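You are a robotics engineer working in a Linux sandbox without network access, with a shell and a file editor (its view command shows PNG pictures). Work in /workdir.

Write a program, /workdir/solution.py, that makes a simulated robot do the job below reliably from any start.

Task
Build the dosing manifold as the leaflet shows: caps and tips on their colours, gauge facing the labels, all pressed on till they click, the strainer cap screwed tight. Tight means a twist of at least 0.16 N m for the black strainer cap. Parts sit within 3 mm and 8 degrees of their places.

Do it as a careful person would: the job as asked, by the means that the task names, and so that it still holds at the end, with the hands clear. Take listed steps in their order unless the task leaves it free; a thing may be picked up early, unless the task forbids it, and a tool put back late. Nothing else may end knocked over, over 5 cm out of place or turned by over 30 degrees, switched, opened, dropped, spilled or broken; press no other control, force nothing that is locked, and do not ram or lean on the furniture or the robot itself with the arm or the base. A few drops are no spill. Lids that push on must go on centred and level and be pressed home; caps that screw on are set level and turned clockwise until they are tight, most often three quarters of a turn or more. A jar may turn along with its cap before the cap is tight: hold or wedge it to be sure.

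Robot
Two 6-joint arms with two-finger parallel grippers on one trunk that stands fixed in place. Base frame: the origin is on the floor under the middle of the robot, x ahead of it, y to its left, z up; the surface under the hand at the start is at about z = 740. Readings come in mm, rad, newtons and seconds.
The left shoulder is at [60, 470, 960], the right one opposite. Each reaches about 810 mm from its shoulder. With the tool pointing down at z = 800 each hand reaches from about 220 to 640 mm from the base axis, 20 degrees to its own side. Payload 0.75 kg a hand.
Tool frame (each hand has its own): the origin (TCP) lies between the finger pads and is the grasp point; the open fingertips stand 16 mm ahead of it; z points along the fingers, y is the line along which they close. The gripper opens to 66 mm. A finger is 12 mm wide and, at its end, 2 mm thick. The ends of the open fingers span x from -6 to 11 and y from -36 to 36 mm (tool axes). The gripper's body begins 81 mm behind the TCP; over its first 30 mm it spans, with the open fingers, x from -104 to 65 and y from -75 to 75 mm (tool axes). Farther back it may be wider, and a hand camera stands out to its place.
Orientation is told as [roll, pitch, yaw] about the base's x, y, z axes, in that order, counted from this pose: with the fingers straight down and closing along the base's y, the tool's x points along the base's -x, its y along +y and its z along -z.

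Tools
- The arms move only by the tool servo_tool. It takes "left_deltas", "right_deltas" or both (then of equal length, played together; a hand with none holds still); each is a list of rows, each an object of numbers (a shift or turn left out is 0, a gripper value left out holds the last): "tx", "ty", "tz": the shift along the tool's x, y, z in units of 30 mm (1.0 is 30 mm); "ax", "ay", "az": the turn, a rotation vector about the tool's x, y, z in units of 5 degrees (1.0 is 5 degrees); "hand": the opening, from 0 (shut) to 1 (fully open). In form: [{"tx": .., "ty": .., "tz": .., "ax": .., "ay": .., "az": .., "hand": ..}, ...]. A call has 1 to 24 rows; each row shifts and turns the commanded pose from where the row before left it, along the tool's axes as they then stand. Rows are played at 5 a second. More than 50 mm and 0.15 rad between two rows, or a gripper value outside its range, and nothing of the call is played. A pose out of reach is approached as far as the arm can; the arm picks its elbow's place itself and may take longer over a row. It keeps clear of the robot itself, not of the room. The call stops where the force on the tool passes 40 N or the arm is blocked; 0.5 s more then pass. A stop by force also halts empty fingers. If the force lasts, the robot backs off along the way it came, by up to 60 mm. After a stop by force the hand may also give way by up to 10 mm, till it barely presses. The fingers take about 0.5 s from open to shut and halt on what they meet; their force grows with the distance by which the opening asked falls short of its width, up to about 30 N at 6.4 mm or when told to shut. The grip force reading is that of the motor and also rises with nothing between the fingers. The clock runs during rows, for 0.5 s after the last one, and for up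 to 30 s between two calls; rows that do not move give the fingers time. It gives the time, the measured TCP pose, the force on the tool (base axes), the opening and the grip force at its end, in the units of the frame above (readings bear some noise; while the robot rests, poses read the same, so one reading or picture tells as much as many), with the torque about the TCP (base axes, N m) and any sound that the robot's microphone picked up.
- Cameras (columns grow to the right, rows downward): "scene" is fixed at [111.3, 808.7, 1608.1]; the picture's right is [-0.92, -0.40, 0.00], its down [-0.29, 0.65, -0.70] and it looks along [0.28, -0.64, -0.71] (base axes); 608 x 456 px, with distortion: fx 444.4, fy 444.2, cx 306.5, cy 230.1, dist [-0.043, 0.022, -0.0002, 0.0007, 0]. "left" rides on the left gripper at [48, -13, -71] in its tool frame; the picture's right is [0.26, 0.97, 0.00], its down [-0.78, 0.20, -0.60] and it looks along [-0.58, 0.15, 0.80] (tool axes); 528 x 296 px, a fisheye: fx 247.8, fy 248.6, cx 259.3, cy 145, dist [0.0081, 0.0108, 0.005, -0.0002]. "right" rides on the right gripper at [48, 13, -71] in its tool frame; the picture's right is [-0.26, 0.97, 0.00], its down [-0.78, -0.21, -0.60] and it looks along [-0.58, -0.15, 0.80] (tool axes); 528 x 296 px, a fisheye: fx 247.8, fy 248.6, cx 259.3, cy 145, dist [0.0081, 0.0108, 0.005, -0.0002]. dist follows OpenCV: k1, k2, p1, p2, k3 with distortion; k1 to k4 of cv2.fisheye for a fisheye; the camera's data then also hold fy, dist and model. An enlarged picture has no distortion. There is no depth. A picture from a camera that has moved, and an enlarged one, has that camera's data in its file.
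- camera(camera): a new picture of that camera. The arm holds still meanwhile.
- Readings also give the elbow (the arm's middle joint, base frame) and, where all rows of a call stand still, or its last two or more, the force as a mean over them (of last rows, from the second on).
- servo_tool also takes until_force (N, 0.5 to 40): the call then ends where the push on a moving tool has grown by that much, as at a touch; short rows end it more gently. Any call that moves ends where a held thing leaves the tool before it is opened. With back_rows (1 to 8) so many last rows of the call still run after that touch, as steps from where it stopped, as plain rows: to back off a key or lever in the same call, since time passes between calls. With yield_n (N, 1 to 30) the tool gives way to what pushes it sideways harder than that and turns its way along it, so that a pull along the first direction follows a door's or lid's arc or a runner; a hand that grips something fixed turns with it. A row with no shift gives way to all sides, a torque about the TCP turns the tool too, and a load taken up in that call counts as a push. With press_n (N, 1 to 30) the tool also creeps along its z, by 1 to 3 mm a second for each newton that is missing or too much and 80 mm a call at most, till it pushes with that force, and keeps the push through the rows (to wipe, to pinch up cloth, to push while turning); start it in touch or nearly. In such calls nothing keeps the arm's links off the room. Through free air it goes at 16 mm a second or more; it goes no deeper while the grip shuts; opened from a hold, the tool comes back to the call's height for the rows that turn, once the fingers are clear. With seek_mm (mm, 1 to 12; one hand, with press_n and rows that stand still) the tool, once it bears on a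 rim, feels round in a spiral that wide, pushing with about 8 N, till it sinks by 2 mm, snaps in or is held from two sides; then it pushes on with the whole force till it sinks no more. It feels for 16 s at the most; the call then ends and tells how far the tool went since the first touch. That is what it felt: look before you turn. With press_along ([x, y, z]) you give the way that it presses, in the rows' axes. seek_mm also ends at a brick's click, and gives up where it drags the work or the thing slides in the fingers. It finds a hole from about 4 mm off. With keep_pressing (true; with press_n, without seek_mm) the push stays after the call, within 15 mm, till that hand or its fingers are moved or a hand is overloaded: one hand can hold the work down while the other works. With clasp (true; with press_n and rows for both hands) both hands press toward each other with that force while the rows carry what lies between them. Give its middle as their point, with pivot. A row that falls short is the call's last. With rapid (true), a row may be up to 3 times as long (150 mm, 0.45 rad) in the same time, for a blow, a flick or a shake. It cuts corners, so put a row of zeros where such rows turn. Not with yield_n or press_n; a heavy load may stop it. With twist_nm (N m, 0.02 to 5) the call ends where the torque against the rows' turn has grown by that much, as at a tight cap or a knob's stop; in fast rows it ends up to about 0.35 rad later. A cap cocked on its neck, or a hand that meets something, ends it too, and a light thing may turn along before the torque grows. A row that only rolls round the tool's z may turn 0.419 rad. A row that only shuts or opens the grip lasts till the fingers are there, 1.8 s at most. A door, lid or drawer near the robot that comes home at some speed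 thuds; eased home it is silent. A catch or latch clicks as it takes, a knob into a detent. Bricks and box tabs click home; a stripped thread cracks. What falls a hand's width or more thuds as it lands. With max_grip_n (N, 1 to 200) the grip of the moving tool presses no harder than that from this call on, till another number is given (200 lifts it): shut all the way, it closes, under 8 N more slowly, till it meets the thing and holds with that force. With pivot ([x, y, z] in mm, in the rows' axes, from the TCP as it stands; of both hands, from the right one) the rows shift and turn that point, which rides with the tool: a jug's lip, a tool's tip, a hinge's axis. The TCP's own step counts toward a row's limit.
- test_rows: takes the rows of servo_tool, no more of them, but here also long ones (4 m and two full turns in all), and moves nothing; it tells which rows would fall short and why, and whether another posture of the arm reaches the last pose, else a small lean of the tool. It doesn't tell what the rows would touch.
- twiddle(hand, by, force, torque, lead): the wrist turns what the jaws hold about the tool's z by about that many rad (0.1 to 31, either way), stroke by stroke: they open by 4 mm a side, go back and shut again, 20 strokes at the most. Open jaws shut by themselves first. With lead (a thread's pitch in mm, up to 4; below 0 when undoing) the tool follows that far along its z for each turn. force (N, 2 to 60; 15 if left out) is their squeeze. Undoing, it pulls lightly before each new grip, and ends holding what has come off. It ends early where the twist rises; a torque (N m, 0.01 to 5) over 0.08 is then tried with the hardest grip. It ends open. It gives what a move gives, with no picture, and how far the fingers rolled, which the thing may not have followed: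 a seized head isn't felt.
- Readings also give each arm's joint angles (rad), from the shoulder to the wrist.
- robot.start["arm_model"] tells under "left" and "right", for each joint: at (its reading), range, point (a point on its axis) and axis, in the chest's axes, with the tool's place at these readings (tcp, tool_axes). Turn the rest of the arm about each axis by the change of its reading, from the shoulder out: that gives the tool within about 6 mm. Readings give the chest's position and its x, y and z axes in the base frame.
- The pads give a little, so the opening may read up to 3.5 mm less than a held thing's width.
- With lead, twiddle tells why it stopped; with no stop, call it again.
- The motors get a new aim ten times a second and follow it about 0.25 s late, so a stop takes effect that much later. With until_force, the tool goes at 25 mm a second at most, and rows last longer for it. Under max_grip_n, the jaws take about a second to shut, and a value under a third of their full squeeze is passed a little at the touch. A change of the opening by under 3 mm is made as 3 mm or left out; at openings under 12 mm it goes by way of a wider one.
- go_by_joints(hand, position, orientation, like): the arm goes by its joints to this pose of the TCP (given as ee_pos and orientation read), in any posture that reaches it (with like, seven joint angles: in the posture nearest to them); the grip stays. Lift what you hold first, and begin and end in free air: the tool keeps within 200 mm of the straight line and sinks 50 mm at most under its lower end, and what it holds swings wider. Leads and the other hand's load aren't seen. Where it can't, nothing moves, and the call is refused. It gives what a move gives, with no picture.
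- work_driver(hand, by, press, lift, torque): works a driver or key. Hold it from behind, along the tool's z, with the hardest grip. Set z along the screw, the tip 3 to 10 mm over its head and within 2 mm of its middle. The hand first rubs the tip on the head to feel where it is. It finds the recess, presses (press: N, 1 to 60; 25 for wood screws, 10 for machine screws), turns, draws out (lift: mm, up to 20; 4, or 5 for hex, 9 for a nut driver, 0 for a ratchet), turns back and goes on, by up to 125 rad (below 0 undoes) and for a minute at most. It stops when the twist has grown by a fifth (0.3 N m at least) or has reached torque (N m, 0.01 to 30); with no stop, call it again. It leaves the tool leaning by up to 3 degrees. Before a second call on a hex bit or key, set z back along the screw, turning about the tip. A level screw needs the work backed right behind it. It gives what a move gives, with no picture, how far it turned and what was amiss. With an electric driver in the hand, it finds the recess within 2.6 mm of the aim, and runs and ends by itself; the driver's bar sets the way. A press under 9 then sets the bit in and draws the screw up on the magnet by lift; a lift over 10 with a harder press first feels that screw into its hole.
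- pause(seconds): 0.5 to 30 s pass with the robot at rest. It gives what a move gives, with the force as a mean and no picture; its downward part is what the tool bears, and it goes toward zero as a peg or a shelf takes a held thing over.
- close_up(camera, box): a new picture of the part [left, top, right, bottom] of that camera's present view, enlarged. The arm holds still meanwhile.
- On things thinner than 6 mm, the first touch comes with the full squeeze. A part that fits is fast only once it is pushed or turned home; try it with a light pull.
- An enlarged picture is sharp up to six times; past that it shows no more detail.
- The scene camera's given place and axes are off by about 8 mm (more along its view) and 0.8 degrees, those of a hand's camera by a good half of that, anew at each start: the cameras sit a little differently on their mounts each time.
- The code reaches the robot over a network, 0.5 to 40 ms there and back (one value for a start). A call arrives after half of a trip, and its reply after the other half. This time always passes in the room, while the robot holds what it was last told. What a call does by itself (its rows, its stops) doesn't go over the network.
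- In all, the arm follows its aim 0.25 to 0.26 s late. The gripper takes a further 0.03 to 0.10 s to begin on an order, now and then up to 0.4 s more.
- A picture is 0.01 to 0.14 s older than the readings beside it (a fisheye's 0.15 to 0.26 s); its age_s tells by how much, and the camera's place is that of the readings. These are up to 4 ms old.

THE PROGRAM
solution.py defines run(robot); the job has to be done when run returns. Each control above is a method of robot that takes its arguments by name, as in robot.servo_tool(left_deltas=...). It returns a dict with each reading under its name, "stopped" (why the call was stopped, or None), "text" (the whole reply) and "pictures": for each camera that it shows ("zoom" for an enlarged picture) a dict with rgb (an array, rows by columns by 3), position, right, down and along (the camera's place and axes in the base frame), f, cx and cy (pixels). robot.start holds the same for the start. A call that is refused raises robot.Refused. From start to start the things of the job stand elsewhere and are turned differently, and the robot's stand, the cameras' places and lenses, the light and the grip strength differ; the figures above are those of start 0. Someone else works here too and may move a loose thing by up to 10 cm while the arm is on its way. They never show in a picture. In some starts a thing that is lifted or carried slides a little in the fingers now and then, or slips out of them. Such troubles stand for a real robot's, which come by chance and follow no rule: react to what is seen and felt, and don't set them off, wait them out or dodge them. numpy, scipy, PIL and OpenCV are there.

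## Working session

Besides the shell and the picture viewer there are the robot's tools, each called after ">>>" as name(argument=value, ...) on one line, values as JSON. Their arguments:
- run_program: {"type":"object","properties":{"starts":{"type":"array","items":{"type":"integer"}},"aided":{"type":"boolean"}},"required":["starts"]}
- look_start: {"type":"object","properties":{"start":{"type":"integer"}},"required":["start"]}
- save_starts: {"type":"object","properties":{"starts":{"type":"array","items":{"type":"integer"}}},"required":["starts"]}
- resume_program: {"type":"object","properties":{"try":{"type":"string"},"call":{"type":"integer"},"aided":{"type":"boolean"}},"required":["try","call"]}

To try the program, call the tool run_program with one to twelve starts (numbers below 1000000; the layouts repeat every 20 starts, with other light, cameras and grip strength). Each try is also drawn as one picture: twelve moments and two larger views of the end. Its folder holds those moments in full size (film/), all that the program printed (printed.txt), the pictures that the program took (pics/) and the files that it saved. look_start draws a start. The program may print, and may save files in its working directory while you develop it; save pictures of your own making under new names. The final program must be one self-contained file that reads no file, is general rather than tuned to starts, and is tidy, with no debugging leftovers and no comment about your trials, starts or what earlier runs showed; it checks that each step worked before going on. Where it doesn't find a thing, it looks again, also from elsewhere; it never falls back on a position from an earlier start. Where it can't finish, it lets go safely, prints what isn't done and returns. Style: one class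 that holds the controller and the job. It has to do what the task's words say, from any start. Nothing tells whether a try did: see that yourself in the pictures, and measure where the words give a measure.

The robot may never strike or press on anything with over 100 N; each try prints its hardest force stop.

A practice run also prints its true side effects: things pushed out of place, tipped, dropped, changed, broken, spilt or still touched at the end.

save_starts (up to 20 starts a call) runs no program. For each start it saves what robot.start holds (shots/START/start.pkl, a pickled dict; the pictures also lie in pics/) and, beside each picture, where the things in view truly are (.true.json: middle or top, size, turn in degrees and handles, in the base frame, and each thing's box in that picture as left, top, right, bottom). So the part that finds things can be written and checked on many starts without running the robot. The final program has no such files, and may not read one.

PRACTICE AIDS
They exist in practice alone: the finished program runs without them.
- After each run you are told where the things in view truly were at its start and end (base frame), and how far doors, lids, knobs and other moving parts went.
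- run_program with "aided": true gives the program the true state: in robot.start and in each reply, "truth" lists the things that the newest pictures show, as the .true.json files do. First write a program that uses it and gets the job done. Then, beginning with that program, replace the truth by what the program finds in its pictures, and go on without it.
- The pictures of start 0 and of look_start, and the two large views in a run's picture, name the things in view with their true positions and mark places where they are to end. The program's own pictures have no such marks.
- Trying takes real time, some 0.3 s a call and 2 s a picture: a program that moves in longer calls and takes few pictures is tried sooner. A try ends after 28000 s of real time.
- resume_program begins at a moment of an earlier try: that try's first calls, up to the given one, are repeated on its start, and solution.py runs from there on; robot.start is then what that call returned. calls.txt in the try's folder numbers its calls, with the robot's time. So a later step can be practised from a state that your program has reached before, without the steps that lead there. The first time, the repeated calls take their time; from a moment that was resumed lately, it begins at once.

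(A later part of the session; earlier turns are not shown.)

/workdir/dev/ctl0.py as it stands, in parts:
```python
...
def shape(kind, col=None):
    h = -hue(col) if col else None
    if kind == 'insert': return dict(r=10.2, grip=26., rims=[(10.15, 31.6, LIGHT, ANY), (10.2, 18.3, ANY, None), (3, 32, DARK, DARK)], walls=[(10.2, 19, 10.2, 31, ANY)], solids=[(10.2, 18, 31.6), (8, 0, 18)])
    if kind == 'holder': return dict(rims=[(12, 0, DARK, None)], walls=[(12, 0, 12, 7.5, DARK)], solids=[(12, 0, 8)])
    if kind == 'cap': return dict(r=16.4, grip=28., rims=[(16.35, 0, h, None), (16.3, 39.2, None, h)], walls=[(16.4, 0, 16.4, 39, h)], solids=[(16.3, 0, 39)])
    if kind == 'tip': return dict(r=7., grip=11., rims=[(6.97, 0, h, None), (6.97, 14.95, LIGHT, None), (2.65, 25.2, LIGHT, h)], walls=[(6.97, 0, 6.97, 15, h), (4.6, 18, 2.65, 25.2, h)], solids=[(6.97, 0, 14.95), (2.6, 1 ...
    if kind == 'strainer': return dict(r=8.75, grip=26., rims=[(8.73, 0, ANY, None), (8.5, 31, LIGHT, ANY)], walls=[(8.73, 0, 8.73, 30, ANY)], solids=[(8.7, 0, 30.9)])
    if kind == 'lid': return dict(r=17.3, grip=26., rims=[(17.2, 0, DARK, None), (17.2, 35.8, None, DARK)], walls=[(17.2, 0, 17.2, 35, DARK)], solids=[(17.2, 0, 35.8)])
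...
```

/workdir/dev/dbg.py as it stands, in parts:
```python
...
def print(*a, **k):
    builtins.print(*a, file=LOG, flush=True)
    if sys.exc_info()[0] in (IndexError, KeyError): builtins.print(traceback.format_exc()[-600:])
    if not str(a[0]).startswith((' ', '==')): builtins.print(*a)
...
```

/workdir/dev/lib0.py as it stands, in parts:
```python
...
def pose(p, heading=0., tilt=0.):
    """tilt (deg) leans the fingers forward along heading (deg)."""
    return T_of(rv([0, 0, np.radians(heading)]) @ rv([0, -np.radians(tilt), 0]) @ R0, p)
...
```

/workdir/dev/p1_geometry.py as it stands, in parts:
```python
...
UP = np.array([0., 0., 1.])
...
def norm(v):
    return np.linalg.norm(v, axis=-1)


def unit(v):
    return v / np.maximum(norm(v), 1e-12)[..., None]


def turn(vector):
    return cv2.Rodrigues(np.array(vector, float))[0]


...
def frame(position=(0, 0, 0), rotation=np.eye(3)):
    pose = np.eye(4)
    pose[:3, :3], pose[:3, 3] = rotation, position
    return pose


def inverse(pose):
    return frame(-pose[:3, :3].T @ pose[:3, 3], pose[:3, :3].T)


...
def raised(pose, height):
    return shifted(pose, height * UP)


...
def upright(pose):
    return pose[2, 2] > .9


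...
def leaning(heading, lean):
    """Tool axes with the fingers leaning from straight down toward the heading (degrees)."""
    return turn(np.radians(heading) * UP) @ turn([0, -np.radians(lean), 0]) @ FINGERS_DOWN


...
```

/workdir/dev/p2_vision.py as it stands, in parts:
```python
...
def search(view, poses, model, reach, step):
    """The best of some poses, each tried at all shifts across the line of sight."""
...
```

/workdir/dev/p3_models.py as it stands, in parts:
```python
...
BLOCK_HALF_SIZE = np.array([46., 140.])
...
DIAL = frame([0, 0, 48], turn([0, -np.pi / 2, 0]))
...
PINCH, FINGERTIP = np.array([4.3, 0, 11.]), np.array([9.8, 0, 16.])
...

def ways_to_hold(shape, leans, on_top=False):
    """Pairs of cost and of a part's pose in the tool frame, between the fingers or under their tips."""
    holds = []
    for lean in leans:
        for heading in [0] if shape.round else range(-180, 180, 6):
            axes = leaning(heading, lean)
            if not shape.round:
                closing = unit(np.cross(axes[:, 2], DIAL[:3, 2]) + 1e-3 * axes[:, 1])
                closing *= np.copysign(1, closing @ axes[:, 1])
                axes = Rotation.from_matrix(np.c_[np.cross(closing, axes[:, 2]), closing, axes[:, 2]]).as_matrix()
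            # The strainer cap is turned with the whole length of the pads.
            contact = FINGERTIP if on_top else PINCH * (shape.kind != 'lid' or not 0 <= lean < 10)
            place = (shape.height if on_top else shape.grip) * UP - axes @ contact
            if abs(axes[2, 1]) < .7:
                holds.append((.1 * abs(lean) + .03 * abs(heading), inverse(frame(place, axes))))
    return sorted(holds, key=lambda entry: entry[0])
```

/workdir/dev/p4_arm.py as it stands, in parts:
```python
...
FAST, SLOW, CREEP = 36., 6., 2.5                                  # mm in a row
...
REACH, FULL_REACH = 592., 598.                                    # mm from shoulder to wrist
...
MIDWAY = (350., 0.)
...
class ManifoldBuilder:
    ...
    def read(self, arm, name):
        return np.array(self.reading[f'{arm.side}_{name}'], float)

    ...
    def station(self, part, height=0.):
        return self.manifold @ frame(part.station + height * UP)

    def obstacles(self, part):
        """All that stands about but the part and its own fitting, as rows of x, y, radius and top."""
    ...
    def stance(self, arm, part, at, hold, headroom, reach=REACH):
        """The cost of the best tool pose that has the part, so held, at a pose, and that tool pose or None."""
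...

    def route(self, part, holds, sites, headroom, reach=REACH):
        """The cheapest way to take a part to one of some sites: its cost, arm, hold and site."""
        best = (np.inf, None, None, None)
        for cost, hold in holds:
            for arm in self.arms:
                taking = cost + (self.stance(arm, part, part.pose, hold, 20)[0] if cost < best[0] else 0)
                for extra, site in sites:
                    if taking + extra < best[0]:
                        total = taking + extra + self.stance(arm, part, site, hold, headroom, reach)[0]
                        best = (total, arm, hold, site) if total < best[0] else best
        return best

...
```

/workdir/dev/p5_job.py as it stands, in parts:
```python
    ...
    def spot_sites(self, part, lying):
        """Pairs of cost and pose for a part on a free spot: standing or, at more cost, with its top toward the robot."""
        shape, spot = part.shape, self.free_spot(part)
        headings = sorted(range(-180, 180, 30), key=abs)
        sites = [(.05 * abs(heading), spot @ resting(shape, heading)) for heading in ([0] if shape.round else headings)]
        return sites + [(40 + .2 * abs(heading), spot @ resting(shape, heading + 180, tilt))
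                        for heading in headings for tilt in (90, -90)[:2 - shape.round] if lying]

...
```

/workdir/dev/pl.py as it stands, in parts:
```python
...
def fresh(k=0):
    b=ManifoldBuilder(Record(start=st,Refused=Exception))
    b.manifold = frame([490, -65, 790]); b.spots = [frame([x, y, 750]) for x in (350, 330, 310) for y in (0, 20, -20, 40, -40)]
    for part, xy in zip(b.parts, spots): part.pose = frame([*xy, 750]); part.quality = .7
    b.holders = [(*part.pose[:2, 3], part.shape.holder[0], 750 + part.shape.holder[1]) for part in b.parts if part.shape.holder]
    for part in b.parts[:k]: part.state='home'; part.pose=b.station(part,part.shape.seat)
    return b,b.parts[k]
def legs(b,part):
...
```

```bash
cd /workdir/dev; cat p5_job.py p6_run.py
```

```text
    # ------------------------------------------------------------ keeping track of the loose parts

    def floor(self):
        return self.manifold[2, 3] - BLOCK_HEIGHT

    def loose(self):
        return [part for part in self.parts if part.state == 'loose']

    def lose(self, part, place, fallen):
        """Notes that a part has to be looked for again, beginning at some place."""
        part.state, part.pose, part.last, part.fast = 'loose', None, place, False
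        for other in self.parts:
            other.fallen |= fallen and other.shape is part.shape

    def sightings(self, view, part):
        """Pairs of quality and pose for what looks like the part, on the bench or, if it fell, on the manifold."""
        shape, rests = part.shape, ways_to_rest(part.shape, part.fallen)
        corners = [[x, y, z] for x in (-1, 1) for y in (-1, 1) for z in (-BLOCK_HEIGHT, 10)]
        view = blocked_by(view, *(hull for other in self.parts if other.state in ('set', 'home')
                                  for hull in part_hulls(other.shape, other.pose)))
        beside = view if part.fallen else blocked_by(view, moved(self.manifold, corners * np.r_[BLOCK_HALF_SIZE, 1]))
        found = []
        for height in (0, BLOCK_HEIGHT)[:1 + part.fallen]:
            for quality, pose in detect(beside, shape, [raised(rest, self.floor() + height) for rest in rests]):
                place = moved(inverse(self.manifold), middle(shape, pose))
                if (abs(place[:2]) < BLOCK_HALF_SIZE).all() == (height > 0):
                    found.append((quality, pose))
        return found

    def take_stock(self, view, parts):
        """Notes where a view shows these loose parts. Alike parts are dealt out in the order of their places."""
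        for sought in {id(part.shape): part for part in parts}.values():
            shape = sought.shape
            alike = [part for part in self.loose() if part.shape is shape]
            others = [part for part in self.parts if part.shape is not shape and part.pose is not None]
            found = [(quality, pose) for quality, pose in self.sightings(view, sought)
                     if all(other.quality < quality or norm(middle(other.shape, other.pose) - middle(shape, pose))
                            > other.shape.radius for other in others)]
            found += [(part.quality * (.8 if in_sight(view, pixels(view, part.pose[:3, 3])) else 1), part.pose)
                      for part in alike if part.pose is not None]
            found = sorted(distinct(found, shape)[:len(alike)], key=lambda entry: -entry[1][:3, 3] @ self.manifold[:3, 1])
            for part, (quality, pose) in zip(alike, found + [(0., None)] * len(alike)):
                part.quality, part.pose = quality, pose

    def survey(self, point, parts):
        """Looks over a point of the bench for some loose parts. Returns the wide view, or None."""
        point = np.r_[point[:2], self.floor()]
        for arm in sorted(self.arms, key=lambda arm: norm(point - arm.shoulder)):
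            if self.look_over(arm, point):
                views = [self.look(arm), self.look(arm, box=GAP_BOX)]
                self.register(arm, views)
                self.take_stock(views[1], parts)
                return views[0]
        return None

    def locate(self, part):
        """Searches for a part whose place is not known: where it was last, then all over the bench, then lying."""
        near = [] if part.last is None else list(part.last[:2] + [[0, 0], [0, 90], [0, -90], [-90, 0], [70, 0]])
        everywhere = [(x, y) for x in (420, 590, 270) for y in range(-400, 301, 140)]
        for points in (near + LOOKOUTS, near + everywhere):
            for point in points:
                self.survey(np.array(point, float), [other for other in self.loose() if other.pose is None])
                if part.pose is not None:
                    return
            self.lose(part, part.last, True)
        raise LookupError('it was not found')

    def find_spots(self):
        """Finds bare, even spots within reach of both arms, on which a part can change hands."""
        centre = np.array([*MIDWAY, self.floor()])
        view = self.survey(centre, [])
        patch = grid(30, 2, np.eye(2, 3))
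        self.spots = []
        for spot in centre + grid(80, 20, np.eye(2, 3)) if view else []:
            spots = pixels(view, spot + patch).reshape(31, 31, 2)
            logs = cv2.GaussianBlur(opponent(sample(view.rgb, spots)), (0, 0), 1)
            roughness = max(norm(np.diff(logs, axis=axis)).max() for axis in (0, 1))
            if in_sight(view, spots).all() and roughness < .06:
                self.spots.append(frame(spot, self.manifold[:3, :3]))

    def free_spot(self, part):
        """The bare spot nearest the manifold that nothing stands close to."""
        obstacles = self.obstacles(part)
        spots = [spot for spot in self.spots if (norm(obstacles[:, :2] - spot[:2, 3]) - obstacles[:, 2]).min() > 60]
        if not spots:
            raise LookupError('there is no free spot to set it down')
        return min(spots, key=lambda spot: norm(spot[:2, 3] - MIDWAY))

    def spot_sites(self, part, lying):
        """Pairs of cost and pose for a part on a free spot: standing or, at more cost, with its top toward the robot."""
        shape, spot = part.shape, self.free_spot(part)
        headings = sorted(range(-180, 180, 30), key=abs)
        sites = [(.05 * abs(heading), spot @ resting(shape, heading)) for heading in ([0] if shape.round else headings)]
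        return sites + [(40 + .2 * abs(heading), spot @ resting(shape, heading + 180, tilt))
                        for heading in headings for tilt in (90, -90)[:2 - shape.round] if lying]

    def plan(self, part):
        """The arm, the hold and the site of a part's next move: onto the manifold, else to a spot between the arms."""
        shape = part.shape
        if upright(part.pose):
            leans, reach = (range(0, 10, 3), FULL_REACH) if shape.kind == 'lid' else (range(15, 40, 3), REACH - 4)
            cost, arm, hold, _ = self.route(part, ways_to_hold(shape, leans), [(0, self.station(part, shape.seat))],
                                            shape.clear - shape.seat + 5, reach)
            if cost < 9 or arm and norm(part.pose[:2, 3] - MIDWAY) < 60:
                return arm, hold, self.station(part)
        leans = range(6, 64, 3) if upright(part.pose) else range(-174, 175, 6)
        _, arm, hold, site = self.route(part, ways_to_hold(shape, leans), self.spot_sites(part, not upright(part.pose)), 20)
        if arm is None:
            raise LookupError('no hand can get at it')
        return arm, hold, site

    # ------------------------------------------------------------ taking up and setting down

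    def look_at(self, arm, shape, pose, margin=0.):
        return self.look(arm, middle(shape, pose), .6 * shape.height + 12 + margin)

    def take_hold(self, arm, part, hold):
        """Closes a hand on a resting part. Returns False, with nothing touched, if things don't stand as planned."""
        shape, planned = part.shape, part.pose
        opening = 2 * shape.radius + 14
        goal = raised(self.stance(arm, part, planned, hold, 20)[1], 0 if upright(planned) else 2.5)
        self.travel(arm, goal @ frame(-60 * UP), opening)
        self.take_stock(self.look(arm), [other for other in self.loose() if not other.fallen and (
            other.pose is None or norm(other.pose[:3, 3] - planned[:3, 3]) < 170)])
        if part.pose is None or norm(part.pose[:3, 3] - planned[:3, 3]) > 15:
            return False
        grasp, part.pose = inverse(planned) @ goal, planned
        for back in (60, 18, 0, 0, 0):
            if back == 18:
                self.move(arm, part.pose @ grasp @ frame(-back * UP), step=SLOW)
            elif back == 0:
                self.home_in(arm, part.pose @ grasp, (1, .8))
            if not self.see_resting(self.look_at(arm, shape, part.pose, back / 5), part, 5 + back / 8):
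                self.lose(part, planned[:3, 3], False)
            if part.pose is None or part.pose[:3, 2] @ planned[:3, 2] < .95 or (
                    back == 60 and self.clearance(arm, part.pose @ grasp, opening - 4, self.obstacles(part)) < -1):
                self.move(arm, self.tool(arm) @ frame((back - 61) * UP), step=SLOW)
                return False
            if back == 0 and abs(moved(part.pose @ grasp, PINCH) - moved(self.tool(arm), PINCH)).max() < 1.2:
                break
        arm.part, arm.hold, arm.site = part, inverse(self.tool(arm)) @ part.pose, part.pose
        part.state, part.pose = 'held', None
        self.grip(arm, 0)
        return True

    def lift(self, arm):
        self.move(arm, raised(self.tool(arm), 25), step=SLOW)
        self.see_held(arm, self.look_at(arm, arm.part.shape, self.tool(arm) @ arm.hold))

    def foot(self, arm):
        """How far the held part's foot is off its site."""
        return (self.tool(arm) @ arm.hold - arm.site)[:3, 3]

    def aim(self, arm, height):
        """The tool pose that has the held part as its site is, but higher. A round part keeps its spin."""
        off = inverse(arm.site) @ self.tool(arm) @ arm.hold
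        spin = np.arctan2(off[1, 0] - off[0, 1], off[0, 0] + off[1, 1]) * (arm.part is None or arm.part.shape.round)
        return raised(arm.site, height) @ frame(rotation=turn(spin * UP)) @ inverse(arm.hold)

    def carry(self, arm, site, lowest, highest):
        """Brings the held part over a site, in a stance that serves from one height down to another."""
        arm.site = site
        tool = self.stance(arm, arm.part, raised(site, lowest), arm.hold, highest - lowest, FULL_REACH)[1]
        if tool is None:
            raise RuntimeError('the hand cannot get there with it so held')
        self.travel(arm, raised(tool, highest - lowest + 2) @ frame(-18 * UP))

    def lower(self, arm, by, push):
        """Aims the held part lower, straight over its site. Returns how far it sank."""
        height = self.foot(arm)[2]
        self.move(arm, self.aim(arm, height - by), step=CREEP, push=push)
        return height - self.foot(arm)[2]

    def let_go(self, arm, state):
        self.move(arm, self.tool(arm), step=SLOW, push=0)
        part, arm.part = arm.part, None
        part.state, part.pose, part.quality = state, self.tool(arm) @ arm.hold, 1.
        self.grip(arm, 2 * part.shape.radius + 10)
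        self.move(arm, raised(self.tool(arm), 12), step=SLOW)

    def put_down(self, arm, site):
        """Sets the held part down on a bare spot, feeling for the surface."""
        part = arm.part
        self.carry(arm, site, 0, 10)
        self.see_held(arm, self.look_at(arm, part.shape, self.tool(arm) @ arm.hold))
        self.move(arm, self.aim(arm, 4), step=SLOW)
        for _ in range(10):
            if self.lower(arm, 4, .5) < 1:
                break
        self.let_go(arm, 'loose')
        if not self.see_resting(self.look_at(arm, part.shape, part.pose), part):
            self.lose(part, site[:3, 3], True)

    # ------------------------------------------------------------ mounting

    def sight(self, arm, free=True):
        """Looks at the held part over its place. While it hangs free, its hold is checked too."""
        part = arm.part
        low, high = arm.site[:3, 3], moved(self.tool(arm) @ arm.hold, part.shape.height * UP)
        close, wide = self.look(arm, (low + high) / 2, .45 * norm(high - low) + 14), self.look(arm)
        if free and not self.see_held(arm, close):
            raise RuntimeError('it was not made out between the fingers')
        if not self.register(arm, [wide, close], part.station + 10 * UP):
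            raise RuntimeError('the manifold was not made out')
        pinch = moved(inverse(arm.hold), PINCH)
        if free and (norm(pinch[:2]) > 5.5 or pinch[2] > part.shape.grip + 6):
            raise RuntimeError('it slid too far in the fingers')
        if self.stretch(arm, self.aim(arm, part.shape.clear)) > FULL_REACH + 1:
            raise RuntimeError('the hand cannot get there with it so held')

    def enter(self, arm):
        """Lowers the held part until it is past the rim of its fitting."""
        shape = arm.part.shape
        for _ in range(4):
            self.move(arm, self.aim(arm, shape.clear + 3), step=SLOW)
            for _ in range(3):
                self.sight(arm)
                if norm(self.foot(arm)[:2]) < .8:
                    break
                self.home_in(arm, self.aim(arm, shape.clear + 3), (.5, 1.5), arm.hold[:3, 3], 3)
            self.move(arm, self.aim(arm, shape.inside + 2), step=CREEP, push=.5)
            for push in (2, 4, 6, 8):
                self.lower(arm, 3, push)
                if self.entered(arm):
                    return
            self.sight(arm, False)
            self.move(arm, raised(self.tool(arm), max(5, shape.inside - self.foot(arm)[2] + 8)), step=CREEP)
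        raise RuntimeError('it did not go onto its fitting')

    def entered(self, arm):
        foot = (self.tool(arm) @ arm.hold - self.station(arm.part))[:3, 3]
        return norm(foot[:2]) < 4 and foot[2] < arm.part.shape.inside

    def press(self, arm, shape):
        """Presses a part ever harder until it clicks, meets the bottom or slides. Returns whether it clicked."""
        for push in range(4, 37, 4):
            for _ in range(6):
                if self.clicked or self.foot(arm)[2] < shape.seat - 2.5:
                    return self.clicked
                sank = self.lower(arm, 3, push)
                if sank < 1.2:
                    break
            if shape.male and push >= 20 and sank < .4 and self.foot(arm)[2] < shape.seat + 1.5:
                break
        return self.clicked

    def sink(self, arm):
        """Lowers the held part until it rests."""
        for _ in range(8):
            if self.lower(arm, 4, 3) < 1:
                break

    def twist(self, arm):
        """The torque against a clockwise turn of the hand, as a mean while it stands still."""
        self.call(self.robot.pause, seconds=.5)
        return -self.read(arm, 'ft_torque') @ self.tool(arm)[:3, 2]

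    def roll(self, arm, degrees, height, push=None):
        """Turns the hand clockwise round the upright through its site."""
        self.move(arm, turned_about(arm.site[:3, 3], -np.radians(degrees) * UP) @ self.aim(arm, height), step=45, push=push)

    def grip_afresh(self, arm, height):
        """Opens the hand, turns it back to the beginning of a stroke and closes it again."""
        self.roll(arm, 0, self.foot(arm)[2], 0)
        self.grip(arm, 2 * arm.part.shape.radius + 10)
        self.roll(arm, -np.degrees(self.joints(arm)[5] + STROKE / 2), height)
        self.home_in(arm, self.aim(arm, height), (.7, 1), np.zeros(3), 3)
        self.grip(arm, 0)

    def screw(self, arm):
        """Turns the held cap, stroke by stroke, until it is tight in two grips running. Returns whether it is."""
        self.sink(arm)
        top, turned, wary, strained, firm = self.foot(arm)[2], 0., 0, 0, False
        while turned < 5:
            before = self.joints(arm)[5]
            self.roll(arm, 5 if wary else 18, self.foot(arm)[2] - 2, 4)
            turned += max(self.joints(arm)[5] - before, .03) / (2 * np.pi)
            twist = self.twist(arm)
            wary = 5 if twist > FIRM_TWIST / 2 else max(wary - 1, 0)
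            strained = strained + 1 if twist > .75 * FIRM_TWIST else 0
            tight = twist > FIRM_TWIST or strained > 5
            if tight and firm:
                return True
            firm = tight or firm and wary > 0
            if tight or self.joints(arm)[5] > STROKE / 2:
                self.grip_afresh(arm, top - THREAD_LEAD * min(turned, 3.5))
                strained = 0
        return False

    def inspect(self, arm, part):
        """Looks how a part sits on its fitting, and notes whether it is home, merely set on or gone."""
        shape, seat = part.shape, self.station(part, part.shape.seat)
        views = [self.look(arm), self.look_at(arm, shape, seat, 8)]
        if not self.register(arm, views, part.station):
            raise RuntimeError('the manifold was not made out')
        part.pose, quality = fit_mounted(views[1], seat, shape)
        if quality < .4:
            self.lose(part, seat[:3, 3], True)
        elif not shape.round and angle_between(part.pose[:3, 0], seat[:3, 0]) > 6:
            part.state, part.fast = 'loose', False
        elif part.pose[2, 3] - seat[2, 3] < (1.5 if shape.male else 2.5) and (part.fast or shape.male):
            part.state = 'home'
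        elif shape.kind == 'strainer':
            part.state = 'loose'

    def fit_on(self, arm):
        """Brings the held part onto its fitting, makes it fast there and lets go."""
        part, shape = arm.part, arm.part.shape
        self.carry(arm, self.station(part), shape.seat, shape.clear + 5)
        self.sight(arm)
        self.move(arm, self.aim(arm, shape.clear + 8), step=SLOW)
        self.clicked = False
        self.enter(arm)
        if shape.kind == 'strainer':
            self.sink(arm)
        else:
            part.fast = self.screw(arm) if shape.kind == 'lid' else self.press(arm, shape)
        self.let_go(arm, 'set')
        self.inspect(arm, part)

    def finish(self, part):
        """Makes a part fast that was left on its fitting: with the fingertips from above or, the cap, in a new grip."""
        shape, screwed = part.shape, part.shape.kind == 'lid'
        part.pose = self.station(part, shape.seat + 3)
        holds = ways_to_hold(shape, range(0, 10, 3) if screwed else range(9, 46, 3), not screwed)
        _, arm, hold, _ = self.route(part, holds, [(0, part.pose)], 20)
        if arm is None:
            raise LookupError('no hand can get at it')
        tool = self.stance(arm, part, part.pose, hold, 20)[1]
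        self.travel(arm, raised(tool, 5) @ frame(-40 * UP), 2 * shape.radius + 14)
        self.inspect(arm, part)
        if part.state != 'set':
            return
        if screwed:
            if self.take_hold(arm, part, hold):
                arm.site = self.station(part)
                part.fast = self.screw(arm)
                self.let_go(arm, 'set')
                self.inspect(arm, part)
            return
        arm.hold, arm.site = hold, self.station(part)
        above = part.pose[2, 3] - arm.site[2, 3] + 5
        self.move(arm, self.aim(arm, above), step=SLOW, opening=0 if shape.kind == 'tip' else 9)
        self.register(arm, [self.look(arm)], part.station)
        self.home_in(arm, self.aim(arm, above), (.6, 1.5), FINGERTIP)
        self.clicked = False
        part.fast = self.press(arm, shape)
        self.move(arm, raised(self.tool(arm), 15), step=SLOW, opening=None)
        self.grip(arm, 2 * shape.radius + 14)
        self.inspect(arm, part)

    # ------------------------------------------------------------ the job as a whole

    def advance(self, part):
        """Takes a part one move nearer its place. Returns whether it is home."""
        if part.state == 'set':
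            self.finish(part)
        elif part.pose is None:
            self.locate(part)
        elif part.state == 'loose':
            arm, hold, site = self.plan(part)
            if self.take_hold(arm, part, hold):
                self.lift(arm)
                if np.allclose(site, self.station(part)):
                    self.fit_on(arm)
                else:
                    self.put_down(arm, site)
        return part.state == 'home'

    def recover(self):
        """Leaves both hands empty after a setback."""
        for arm in self.arms:
            part = arm.part
            if part is None:
                continue
            self.call(self.robot.pause, seconds=1)
            pose = self.tool(arm) @ arm.hold
            if self.emptied(arm):
                arm.part = None
                self.lose(part, pose[:3, 3], True)
                if norm((pose - self.station(part))[:2, 3]) < 12:
                    part.state, part.pose = 'set', self.station(part, part.shape.seat)
            elif self.entered(arm):
                self.let_go(arm, 'set')
            else:
                self.move(arm, raised(self.tool(arm), 25), step=SLOW)
                costs = [(extra + self.stance(arm, part, site, arm.hold, 10, FULL_REACH)[0], site)
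                         for extra, site in self.spot_sites(part, True)]
                self.put_down(arm, min(costs, key=lambda entry: entry[0])[1])

    def prepare(self):
        """Readies the arms and finds the manifold and the parts. Returns whether the manifold was found."""
        self.manifold = None
        for arm in self.arms:
            self.wake(arm)
            self.find_camera_error(arm)
        if not self.find_manifold():
            return False
        for point in LOOKOUTS:
            self.survey(np.array(point, float), self.loose())
        self.holders = [(*part.pose[:2, 3], part.shape.holder[0], self.floor() + part.shape.holder[1])
                        for part in self.parts if part.shape.holder and part.pose is not None]
        self.find_spots()
        return True

    def withdraw(self):
        for arm in self.arms:
            self.park(arm)
        return True

    def persist(self, what, tries, step, *arguments):
        """Repeats a step, recovering from each setback, until it succeeds. Returns whether it did."""
        for _ in range(tries):
            try:
                self.recover()
                if step(*arguments):
                    return True
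            except (RuntimeError, self.robot.Refused) as setback:
                print(f'Setback with the {what}: {setback}.')
            except LookupError as reason:
                print(f'Leaving the {what}: {reason}.')
                break
        return False

    def build(self):
        """Mounts the parts in order, goes over what is left once more, and tells what isn't done."""
        if self.persist('first look round', 3, self.prepare):
            for k, part in 2 * list(enumerate(self.parts)):
                beneath = [other for other in self.parts[:k] if (other.station == part.station).all()]
                if part.state != 'home' and all(other.state == 'home' for other in beneath):
                    self.persist(part.name, 14, self.advance, part)
        self.persist('arms', 4, self.withdraw)
        undone = [part.name for part in self.parts if part.state != 'home']
        print(f'Not done: {", ".join(undone)}.' if undone else 'The manifold is built.')


def run(robot):
    ManifoldBuilder(robot).build()
```

```bash
cd /workdir/dev; cat dbg.py pl.py off.py ck.py pr.py
```

```text
np.set_printoptions(linewidth=220, suppress=True, precision=1, floatmode='fixed')
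import pickle, builtins, zlib, base64, time, copy, sys, traceback
DBG = Record(n=0, calls=0, tag='', heard='', depth=0, part=None, hook=None)
LOG, FITS = open('log.txt', 'w'), open('fits.pkl', 'wb')
def print(*a, **k):
    builtins.print(*a, file=LOG, flush=True)
    if sys.exc_info()[0] in (IndexError, KeyError): builtins.print(traceback.format_exc()[-600:])
    if not str(a[0]).startswith((' ', '==')): builtins.print(*a)
_make_view = make_view
def make_view(picture, pose):
    DBG.n += 1; picture['n'] = DBG.n
    pickle.dump(('pic', DBG.n, {k: v for k, v in picture.items() if k != 'rgb'}, cv2.imencode('.jpg', picture['rgb'][..., ::-1], [1, 96, cv2.IMWRITE_JPEG_SAMPLING_FACTOR, cv2.IMWRITE_JPEG_SAMPLING_FACTOR_444])[1].tobytes(), pose), FITS); FITS.flush()
    return _make_view(picture, pose)
_part_model = part_model
def part_model(shape, *a):
    m = _part_model(shape, *a); m.what = ('part', shape.kind, shape.colour, a); return m
_manifold_model = manifold_model
def manifold_model(mounted=()):
    m = _manifold_model(mounted); m.what = ('manifold', [p.name for p in mounted]); return m
_fit = fit
def fit(views, pose, model, *a, **k):
    r = _fit(views, pose, model, *a, **k); what = getattr(model, 'what', ('fingers',)); caller = sys._getframe(1).f_code.co_name; caller = sys._getframe(2).f_code.co_name if caller == 'fit_part' else caller
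    if caller != 'detect' or r[1] > .5:
        pickle.dump(('fit', caller, what, [(v.lens['n'], v.pose, zlib.compress(v.blocked.tobytes())) for v in views], pose, a, r), FITS); FITS.flush()
    if caller not in ('detect', 'fit_mounted'):
        pv = a[2] if len(a) > 2 else np.zeros(3)
        print('      fit', caller, what[1] if what[0] == 'part' else '', [v.lens['n'] for v in views], 'q %.2f' % r[1], r[2], 'd', moved(r[0], pv) - moved(pose, pv))
    return r
_fit_mounted = fit_mounted
def fit_mounted(view, seat, shape):
    r = _fit_mounted(view, seat, shape); miss = inverse(seat) @ r[0]
    print(' FINAL', DBG.part, '%.2f' % r[1], miss[:3, 3], np.degrees(turn_vector(miss[:3, :3])), view.lens['n']); return r
def odd(text): return [l[:150] for l in text.split('\n') if l and not l.startswith(('left_', 'right_', 'chest', 't:', 'stops so far', 'left joints', 'right joints'))]
def wrap(name):
    def deco(g):
        f = getattr(ManifoldBuilder, name); setattr(ManifoldBuilder, name, lambda self, *a, **k: g(f, self, *a, **k))
    return deco
def nom(b, pose): return frame([490, -65, 790]) @ inverse(b.manifold) @ pose
@wrap('move')
def _(f, self, arm, *poses, **k):
    d = norm(self.tool(arm)[:3, 3] - poses[-1][:3, 3]); DBG.heard = ''
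    try: f(self, arm, *poses, **k)
    finally: print('    move %.0f' % self.reading['t'], arm.side[0], 'd %.0f' % d, 'push %s' % k['push'] if k.get('push') is not None else '', 'err', self.tool(arm)[:3, 3] - poses[-1][:3, 3], 'F', self.read(arm, 'contact_force'), 'w', self.read(arm, 'width'), odd(DBG.heard) or '', self.foot(arm) if (arm.part or 'push' in k) and arm.site is not None and norm(self.foot(arm)[:2]) < 20 else '')
@wrap('sight')
def _(f, self, arm, *a):
    try: f(self, arm, *a)
    finally:
        local = inverse(arm.site) @ self.tool(arm) @ arm.hold
        print('   SIGHT foot', local[:3, 3], 'tilt', np.degrees(local[:2, 2]), 'grip at', moved(inverse(arm.hold), PINCH), 'lean %.1f' % angle_between(arm.hold[:3, 2], -UP), 'stretch %.0f' % self.stretch(arm, self.tool(arm)))
@wrap('twist')
def _(f, self, arm):
    r = f(self, arm); print('  TW %.2f %.3f' % (self.joints(arm)[5], r)); return r
@wrap('plan')
def _(f, self, part):
    t = time.time(); arm, hold, site = r = f(self, part)
    print('==', part.name, arm.side, 'lean %.0f' % np.degrees(np.arctan2(-hold[0, 2], -hold[2, 2])), middle(part.shape, nom(self, part.pose)), nom(self, site)[:3, 3], 't %.0f' % self.reading['t'], *([] if upright(part.pose) else ['axis', part.pose[:3, 2], '->', site[:3, 2]]), 'cpu %.0f' % (time.time() - t)); return r
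@wrap('finish')
def _(f, self, part):
    print('== finish', part.name, 'lean 0'); f(self, part)
@wrap('locate')
def _(f, self, part):
    print('  LOCATE', part.name, part.fallen, part.last); f(self, part); print('  LOCATED', middle(part.shape, nom(self, part.pose)), part.pose[:3, 2], '%.2f' % part.quality, DBG.n)
@wrap('advance')
def _(f, self, part):
    if DBG.part != part.name or part.fallen: checkpoint(self, part.name)
    DBG.part = part.name; return f(self, part)
@wrap('prepare')
def _(f, b):
    r = f(b)
    if r: print(' found', [(p.name[:9], None if p.pose is None else np.rint(nom(b, p.pose)[:3, 3]).astype(int).tolist(), round(float(p.quality), 2)) for p in b.parts], len(b.spots))
    return r
class Counted:
    def __init__(self, robot): self._r = robot; self.start = robot.start; self.Refused = robot.Refused
    def __getattr__(self, name):
        f = getattr(self._r, name)
        def g(**k):
            DBG.calls += 1; r = f(**k); DBG.heard += r['text'] + '\n' if name != 'close_up' else ''; return r
        return g
@wrap('__init__')
def _(f, self, robot): f(self, Counted(robot))
def checkpoint(b, name):
    state = {k: v for k, v in vars(b).items() if k not in ('robot', 'reading')}
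    lenses = [arm.lens for arm in b.arms]
    for arm in b.arms: arm.lens = {**arm.lens, 'rgb': np.zeros((296, 528, 0))}
    open('ck_%04d.pkl' % DBG.calls, 'wb').write(pickle.dumps(state))
    for arm, lens in zip(b.arms, lenses): arm.lens = lens
    print('  CHECKPOINT', DBG.calls, name)
def restore(robot, blob):
    b = ManifoldBuilder.__new__(ManifoldBuilder); vars(b).update(pickle.loads(zlib.decompress(base64.b64decode(blob))))
    b.robot = Counted(robot); b.reading = robot.start if 'left_ee_pos' in robot.start else robot.pause(seconds=.5)
    return b
def nominal(b, sides=('left', 'right')):
    spots = [(615, 205), (615, 140), (615, -270), (615, -335), (450, -275), (450, 145), (450, -350), (450, 220), (525, 220), (525, -350), (525, 150), (525, -280), (625, 60), (625, -65), (625, -185)]
    b.manifold = frame([490, -65, 790]); b.spots = [frame([x, y, 750]) for x in (350, 330, 310) for y in (0, 20, -20, 40, -40)]
    for part, xy in zip(b.parts, spots): part.pose = frame([*xy, 750]); part.quality = .7
    for arm in b.arms: b.wake(arm); b.find_camera_error(arm)
    for arm in b.arms:
        if arm.side in sides: b.tie_to_manifold(arm)
import os,sys,pickle,time; os.chdir('/tmp')
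exec(''.join(open('/workdir/dev/'+f).read() for f in ('p1_geometry.py','p2_vision.py','p3_models.py','p4_arm.py','p5_job.py')))
np.set_printoptions(linewidth=200,suppress=True,precision=1)
st=pickle.load(open('/workdir/shots/0/start.pkl','rb'))
spots = [(615, 205), (615, 140), (615, -270), (615, -335), (450, -275), (450, 145), (450, -350), (450, 220), (525, 220), (525, -350), (525, 150), (525, -280), (625, 60), (625, -65), (625, -185)]
def fresh(k=0):
    b=ManifoldBuilder(Record(start=st,Refused=Exception))
    b.manifold = frame([490, -65, 790]); b.spots = [frame([x, y, 750]) for x in (350, 330, 310) for y in (0, 20, -20, 40, -40)]
    for part, xy in zip(b.parts, spots): part.pose = frame([*xy, 750]); part.quality = .7
    b.holders = [(*part.pose[:2, 3], part.shape.holder[0], 750 + part.shape.holder[1]) for part in b.parts if part.shape.holder]
    for part in b.parts[:k]: part.state='home'; part.pose=b.station(part,part.shape.seat)
    return b,b.parts[k]
def legs(b,part):
    out=[]
    for _ in range(5):
        try: arm,hold,site=b.plan(part)
        except LookupError as e: return out+['FAIL']
        out.append('%s%.0f%s'%(arm.side[0],np.degrees(np.arctan2(-hold[0,2],-hold[2,2])),'' if upright(site) else 'L'))
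        if site[2,3]>789: return out
        part.pose=raised(site,-10)
    return out+['LOOP']
if __name__=='__main__':
    for k in range(15):
        b,part=fresh(k); t=time.time(); print(part.name,legs(b,part),'%.1f'%(time.time()-t))
import pickle, glob, sys, time, zlib
for f in ('p1_geometry.py','p2_vision.py','p3_models.py'): exec(open('/workdir/dev/'+f).read())
np.set_printoptions(linewidth=200,suppress=True,precision=2)
def load(run):
    pics,fits={},[]
    with open('/workdir/runs/%s/fits.pkl'%run,'rb') as f:
        while True:
            try: r=pickle.load(f)
            except Exception: break
            if r[0]=='pic': pics[r[1]]=r
            else: fits.append(Record(caller=r[1],what=r[2],views=r[3],start=r[4],args=r[5],pose=r[6][0],q=r[6][1],n=r[6][2],pics=pics,run=run))
    return pics,fits
def picview(p,pose=None):
    lens=dict(p[2],rgb=cv2.imdecode(np.frombuffer(p[3],np.uint8),1)[...,::-1].copy())
    return make_view(lens,p[4] if pose is None else pose)
def views_of(f):
    out=[]
    for n,pose,mask in f.views:
        v=picview(f.pics[n],pose); v.blocked=np.frombuffer(zlib.decompress(mask),np.uint8).reshape(v.blocked.shape).copy(); out.append(v)
    return out
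def model_of(f):
    if f.what[0]=='part': return part_model(shape_of(f.what[1],f.what[2]),*f.what[3])
    if f.what[0]=='manifold': return manifold_model([p for p in kit() if p.name in f.what[1]])
def draw(view,pose,model,im=None,k=1):
    im=cv2.resize(view.lens['rgb'],None,fx=k,fy=k,interpolation=cv2.INTER_CUBIC) if im is None else im
    edges,spots,normals=outline(view,pose,model)
    if not len(edges): return im
    scale=view.lens['f']/np.median(norm(moved(pose,edges[:,:3])-view.pose[:3,3]))
    off,cl=match(view,spots,normals,edges[:,9:],max(1.2,.12*scale)); ok=cl*(abs(off)<max(1.,.3*scale))
    for a,o in zip(spots,ok): cv2.circle(im,tuple(np.rint(((a+.5)*k-.5)*16).astype(int)),24,(255,0,255) if o<.5 else (0,255,0),-1,cv2.LINE_AA,4)
    return im
def best_per_picture(fits):
    d={}
    for f in fits:
        key=(f.run,f.caller,f.views[0][0],f.what[:3] if f.what[0]=='part' else f.what[0])
        if key not in d or f.q>d[key].q: d[key]=f
    return list(d.values())
sys.path.insert(0,'/workdir'); from sheet import sheet
import os, sys, glob; os.chdir('/tmp')
for f in ('p1_geometry.py','p2_vision.py','p3_models.py','p4_arm.py','p5_job.py'):
    pass
src=''.join(open('/workdir/dev/'+f).read() for f in ('p1_geometry.py','p2_vision.py','p3_models.py','p4_arm.py','p5_job.py'))
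exec(src)
import pickle,time
np.set_printoptions(linewidth=200,suppress=True,precision=1)
def load_ck(run,name):
    line=[l for l in open('/workdir/runs/%s/log.txt'%run) if 'CHECKPOINT' in l and l.strip().split(' ',2)[2]==name][0]
    n=int(line.split()[1])
    b=ManifoldBuilder.__new__(ManifoldBuilder); vars(b).update(pickle.load(open('/workdir/runs/%s/ck_%04d.pkl'%(run,n),'rb')))
    return b,[p for p in b.parts if p.name==name][0]
def dump(b):
    N=frame([490,-65,790])@inverse(b.manifold)
    for p in b.parts: print('  ',p.name,p.state,None if p.pose is None else (moved(N,p.pose[:3,3]), np.degrees(turn_vector((N@p.pose)[:3,:3]))),'%.2f'%p.quality)
    for a in b.arms: print(a.side,a.shift,np.degrees(a.offsets))
import re,sys,glob
kind=sys.argv[2]
for run in sorted(glob.glob('/workdir/runs/'+sys.argv[1])):
    cur=None
    for l in open(run+'/log.txt'):
        if l.startswith('=='): cur=l.split(' lean')[0][3:]+l.split(' lean')[1][:3]; seq=[]
        m=re.search(r'push (\S+) err.*F \[ *(\S+) +(\S+) +(\S+)\] w (\S+) (.*)\[ *(\S+) +(\S+) +(\S+)\]$',l.strip())
        if m and cur: seq.append('%s:%s%s%s'%(m[1],m[9],'*' if 'snap' in m[6] else '','!' if 'stopped' in m[6] else ''))
        if l.startswith(' FINAL') and kind in cur: print(run[-7:],re.sub('insert for the|socket','',cur),' '.join(s for s in seq if float(s.split(':')[0])>=float(sys.argv[3])),'|',re.search(r'\d\.\d\d \[.*?\]',l)[0])
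```

```bash
cd /workdir/dev; cat > mc1.py <<'EOF'
exec(open('/workdir/dev/pl.py').read().split("if __name__")[0])
rng=np.random.default_rng(int(sys.argv[1]))
def free(b,part,xy,r):
    if (abs(xy-[490,-65])<BLOCK_HALF_SIZE+r+3).all(): return False
    ob=b.obstacles(part)
    return (norm(ob[:,:2]-xy)-ob[:,2]).min()>r+3
for k in range(15):
    res=[]
    for t in range(10):
        b,part=fresh(k)
        while True:
            a=rng.uniform(0,6.283); xy=part.pose[:2,3]+rng.uniform(50,100)*np.array([np.cos(a),np.sin(a)])
            if free(b,part,xy,part.shape.radius) and xy[0]<700: break
        part.pose=frame([*xy,750],turn(rng.uniform(-.3,.3)*UP))
        t0=time.time(); l=legs(b,part)
        res.append(('%d,%d:'%tuple(xy) if l[-1] in('FAIL','LOOP') else '')+'>'.join(l))
    print(part.name,' '.join(res),flush=True)
EOF
time python mc1.py 0
```

```text
insert for the red socket l27 l36 l27 l33 l36 l27 l27 l27 l27 l27
insert for the yellow socket l36 l51>r15 l39 l39 l39 l39 l36 l39 l39 l39
insert for the blue socket r15 r21 r15 r15 r15 r18 673,-190:FAIL r15 r15 r15
insert for the green socket r27 r27 r15 r27 r15 r15 r15 r15 r15 r15
red cap r24 r24 r24 r24 r24 r24 r24 r24 r24 r24
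yellow cap r36 r36 r36 r21 r33 l6>r15 l6>r15 r39 l6>r15 r24
blue cap r15 r15 r15 r15 r15 r15 r15 r15 r15 r15
green cap l6>r15 l6>r15 l6>r15 l6>r15 l6>r15 l6>r15 l6>r15 l6>r15 l6>r15 l6>r15
red tip l18 l18 l18 l18 l18 l18 l18 l18 l18 l18
yellow tip r15 r15 r15 r15 r15 r15 r15 r15 r15 r15
blue tip l6>r15 l18>r15 l48>r15 l6>r15 l6>r15 l6>r15 l6>r15 l21>r15 l6>r15 l6>r15
green tip r15 r15 r15 r6>r15 r15 r15 r6>r15 r15 r15 r21
strainer l51>l15 l48>l15 l18 550,15:FAIL l21 596,-19:FAIL l21>l15 l39 l39 l21
strainer cap r48>l6 r12>l6 r51>l6 r30>l6 568,-83:FAIL 573,-26:FAIL 574,-4:FAIL 574,0:FAIL 560,-89:FAIL r15>l6
gauge r28 r37 r37 r6>l21 r28 r32 r28 r28 r28 r25>l21
real	0m17.611s
user	0m17.715s
sys	0m0.056s
```

```bash
cd /workdir; grep -h -A3 -i "moved\|someone" runs/025_start28/printed.txt | head; ls runs | tail -15; grep -l "LOCATE " runs/025*/log.txt; for r in runs/025*; do grep -h "^==" $r/log.txt | awk '{print}' | head -0; done; ls runs/025_start28 | head -40
```

```text
024_start2
024_start4
024_start6
025_start20
025_start21
025_start22
025_start23
025_start24
025_start25
025_start26
025_start27
025_start28
025_start29
025_start30
025_start31
calls.txt
ck_0029.pkl
ck_0083.pkl
ck_0124.pkl
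ck_0173.pkl
ck_0228.pkl
ck_0263.pkl
ck_0329.pkl
ck_0361.pkl
ck_0423.pkl
ck_0462.pkl
ck_0504.pkl
ck_0537.pkl
ck_0574.pkl
ck_0618.pkl
ck_0807.pkl
film
film.png
fits.pkl
log.txt
pics
printed.txt
solution.py
```

```bash
cd /workdir; grep -h "^==\|LOCATE\|Setback\|Leaving" runs/025_start28/log.txt | head -40; cat runs/025_start28/printed.txt | head -30; python - <<'EOF'
import glob,re
import numpy as np
nomi={'insert':[(615, 205), (615, 140), (615, -270), (615, -335)]}
spots = [(615, 205), (615, 140), (615, -270), (615, -335), (450, -275), (450, 145), (450, -350), (450, 220), (525, 220), (525, -350), (525, 150), (525, -280), (625, 60), (625, -65), (625, -185),(350,0)]
for r in sorted(glob.glob('runs/02[345]*')):
    for l in open(r+'/log.txt'):
        if l.startswith('=='):
            m=re.search(r'\[(.*?)\]',l)
            if not m: continue
            p=np.array(m[1].split(),float)[:2]
            if np.linalg.norm(np.array(spots)-p,axis=1).min()>35: print(r,l.strip())
EOF
```

```text
== insert for the red socket left lean 27 [628.9 203.1 749.6] [521.3  -7.7 791.3] t 70
== insert for the yellow socket left lean 39 [624.0 140.7 748.1] [519.8 -63.6 791.3] t 143
== insert for the blue socket right lean 15 [ 616.5 -270.7  750.1] [ 518.3 -119.6  791.3] t 203
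== insert for the green socket right lean 15 [ 616.4 -334.4  748.9] [ 516.8 -175.6  791.3] t 280
== red cap right lean 24 [ 452.2 -271.1  746.4] [521.3  -7.7 791.3] t 359
== red cap right lean 24 [ 489.6 -324.6  749.8] [521.3  -7.7 791.3] t 365
== yellow cap left lean 12 [463.3 146.9 746.7] [350.0   0.0 751.3] t 415
== yellow cap right lean 15 [351.6  -1.3 742.5] [519.8 -63.6 791.3] t 465
== blue cap right lean 15 [ 450.4 -347.2  749.6] [ 518.3 -119.6  791.3] t 519
== green cap left lean 12 [465.1 222.5 746.6] [350.0   0.0 751.3] t 566
== green cap right lean 15 [352.8  -3.6 742.2] [ 516.8 -175.6  791.3] t 611
== red tip left lean 18 [540.4 219.9 749.3] [475.3  -6.4 791.3] t 661
== yellow tip right lean 15 [ 526.2 -349.3  748.0] [473.8 -62.4 791.3] t 714
== blue tip left lean 39 [536.2 149.4 750.7] [ 472.3 -118.4  791.3] t 770
== green tip right lean 15 [ 526.2 -279.1  749.8] [ 470.8 -174.4  791.3] t 818
== strainer left lean 36 [634.7  56.9 750.0] [476.8  49.5 791.3] t 877
== strainer cap right lean 36 [631.1 -68.9 749.9] [350.0   0.0 751.3] t 934
== strainer cap left lean 6 [349.9   0.6 742.7] [476.8  49.5 791.3] t 989
== gauge right lean 24 [ 630.5 -186.9  749.0] [350.0   0.0 751.3] t 1286
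== gauge left lean 18 [350.1  -0.2 741.8] [522.7  48.3 791.3] t 1341
NOT HOME red tip True
NOT HOME blue tip True
runs/023_start0 == strainer cap left lean 42 [612.4  24.0 748.5] [350.0   0.0 750.0] t 120
runs/025_start28 == red cap right lean 24 [ 489.6 -324.6  749.8] [521.3  -7.7 791.3] t 365
```

```bash
cd /workdir/dev; python - <<'EOF'
import re
s=open('p3_models.py').read()
old=s[s.index('def ways_to_hold'):]
new='''def ways_to_hold(shape, leans, height=None, contact=PINCH):
    """Pairs of cost and of a part's pose in the tool frame, with a point of the fingers at some height on it."""
    holds = []
    for lean in leans:
        for heading in [0] if shape.round else range(-180, 180, 6):
            axes = leaning(heading, lean)
            if not shape.round:
                closing = unit(np.cross(axes[:, 2], DIAL[:3, 2]) + 1e-3 * axes[:, 1])
                closing *= np.copysign(1, closing @ axes[:, 1])
                axes = Rotation.from_matrix(np.c_[np.cross(closing, axes[:, 2]), closing, axes[:, 2]]).as_matrix()
            if abs(axes[2, 1]) < .7:
                tool = frame((height or shape.grip) * UP - axes @ contact, axes)
                holds.append((.1 * abs(lean) + .03 * abs(heading), inverse(tool)))
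    return sorted(holds, key=lambda entry: entry[0])


def ways_to_mount(shape):
    """The holds in which a part is put on. The strainer cap is turned with the whole length of the pads."""
    if shape.kind == 'lid':
        return ways_to_hold(shape, range(0, 10, 3), contact=np.zeros(3))
    return ways_to_hold(shape, range(15, 40, 3))


def ways_to_shift(shape, pose):
    """The holds in which a part is taken to another spot. A wide one may be pinched at its very top."""
    if not upright(pose):
        return ways_to_hold(shape, range(-174, 175, 6))
    leans = range(12, 64, 3)
    at_top = ways_to_hold(shape, leans, shape.height - 6) if shape.kind in ('cap', 'lid') else []
    return ways_to_hold(shape, leans) + [(cost + 10, hold) for cost, hold in at_top]
'''
s=s.replace(old,new); open('p3_models.py','w').write(s)

s=open('p4_arm.py').read()
s=s.replace('''    def route(self, part,''','''    def reach_for(self, arm, part, at, hold, headroom):
        """The tool pose of the best stance."""
        tool = self.stance(arm, part, at, hold, headroom, FULL_REACH)[1]
        if tool is None:
            raise RuntimeError('the hand cannot get there')
        return tool

    def route(self, part,''')
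open('p4_arm.py','w').write(s)

s=open('p5_job.py').read()
old=s[s.index('        shape = part.shape\n        if upright(part.pose):'):s.index("        if arm is None:\n            raise LookupError('no hand can get at it')\n        return arm, hold, site")]
new='''        shape, standing = part.shape, upright(part.pose)
        if standing:
            cost, arm, hold, _ = self.route(part, ways_to_mount(shape), [(0, self.station(part, shape.seat))],
                                            shape.clear - shape.seat + 5, FULL_REACH if shape.kind == 'lid' else REACH - 4)
            if cost < 9 or arm and norm(part.pose[:2, 3] - MIDWAY) < 60:
                return arm, hold, self.station(part)
        _, arm, hold, site = self.route(part, ways_to_shift(shape, part.pose), self.spot_sites(part, not standing), 20)
'''
s=s.replace(old,new)
s=s.replace("goal = raised(self.stance(arm, part, planned, hold, 20)[1], 0 if upright(planned) else 2.5)","goal = raised(self.reach_for(arm, part, planned, hold, 20), 0 if upright(planned) else 2.5)")
s=s.replace('''        tool = self.stance(arm, arm.part, raised(site, lowest), arm.hold, highest - lowest, FULL_REACH)[1]
        if tool is None:
            raise RuntimeError('the hand cannot get there with it so held')
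''','''        tool = self.reach_for(arm, arm.part, raised(site, lowest), arm.hold, highest - lowest)
''')
s=s.replace("holds = ways_to_hold(shape, range(0, 10, 3) if screwed else range(9, 46, 3), not screwed)","holds = ways_to_mount(shape) if screwed else ways_to_hold(shape, range(9, 46, 3), shape.height, FINGERTIP)")
s=s.replace("        tool = self.stance(arm, part, part.pose, hold, 20)[1]\n","        tool = self.reach_for(arm, part, part.pose, hold, 20)\n")
s=s.replace(", step=SLOW, opening=None)",", step=SLOW)")
open('p5_job.py','w').write(s)
EOF
python pl.py; python mc1.py 0 | tail -4;  python mc1.py 1 | tail -4
```

```text
insert for the red socket ['l27'] 0.0
insert for the yellow socket ['l39'] 0.1
insert for the blue socket ['r15'] 0.0
insert for the green socket ['r15'] 0.0
red cap ['r24'] 0.0
yellow cap ['l12', 'r15'] 0.1
blue cap ['r15'] 0.0
green cap ['l12', 'r15'] 0.1
red tip ['l18'] 0.1
yellow tip ['r15'] 0.0
blue tip ['l12', 'r15'] 0.1
green tip ['r15'] 0.0
strainer ['l36'] 0.0
strainer cap ['r33', 'l6'] 0.2
gauge ['r28'] 0.3
green tip r15 r15 r15 r27>r15 r15 r15 r27>r15 r15 r15 r21
strainer l51>l15 l48>l15 l18 550,15:FAIL l21 596,-19:FAIL l21>l15 l39 l39 l21
strainer cap r48>l6 r12>l6 r51>l6 r30>l6 r18>l6 573,-26:FAIL 574,-4:FAIL 574,0:FAIL 560,-89:FAIL r15>l6
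gauge r28 r37 r37 r12>l21 r28 r32 r28 r28 r28 r25>l21
green tip r15 r15 r15 r15 r15 r15 r30 r21 r15 r15
strainer 603,-23:FAIL r51>l15 670,28:FAIL l21 l51>l15 l21>l15 l30 l39 l24 l51>l15
strainer cap l39>l6 683,-29:FAIL 611,-129:FAIL 617,-135:FAIL 671,-10:FAIL r21>l6 r27>l6 r48>l6 r21>l6 r18>l6
gauge r37 r37 r21>l21 r37 r12>l21 r32 r12>l21 r28 r37 r37
```

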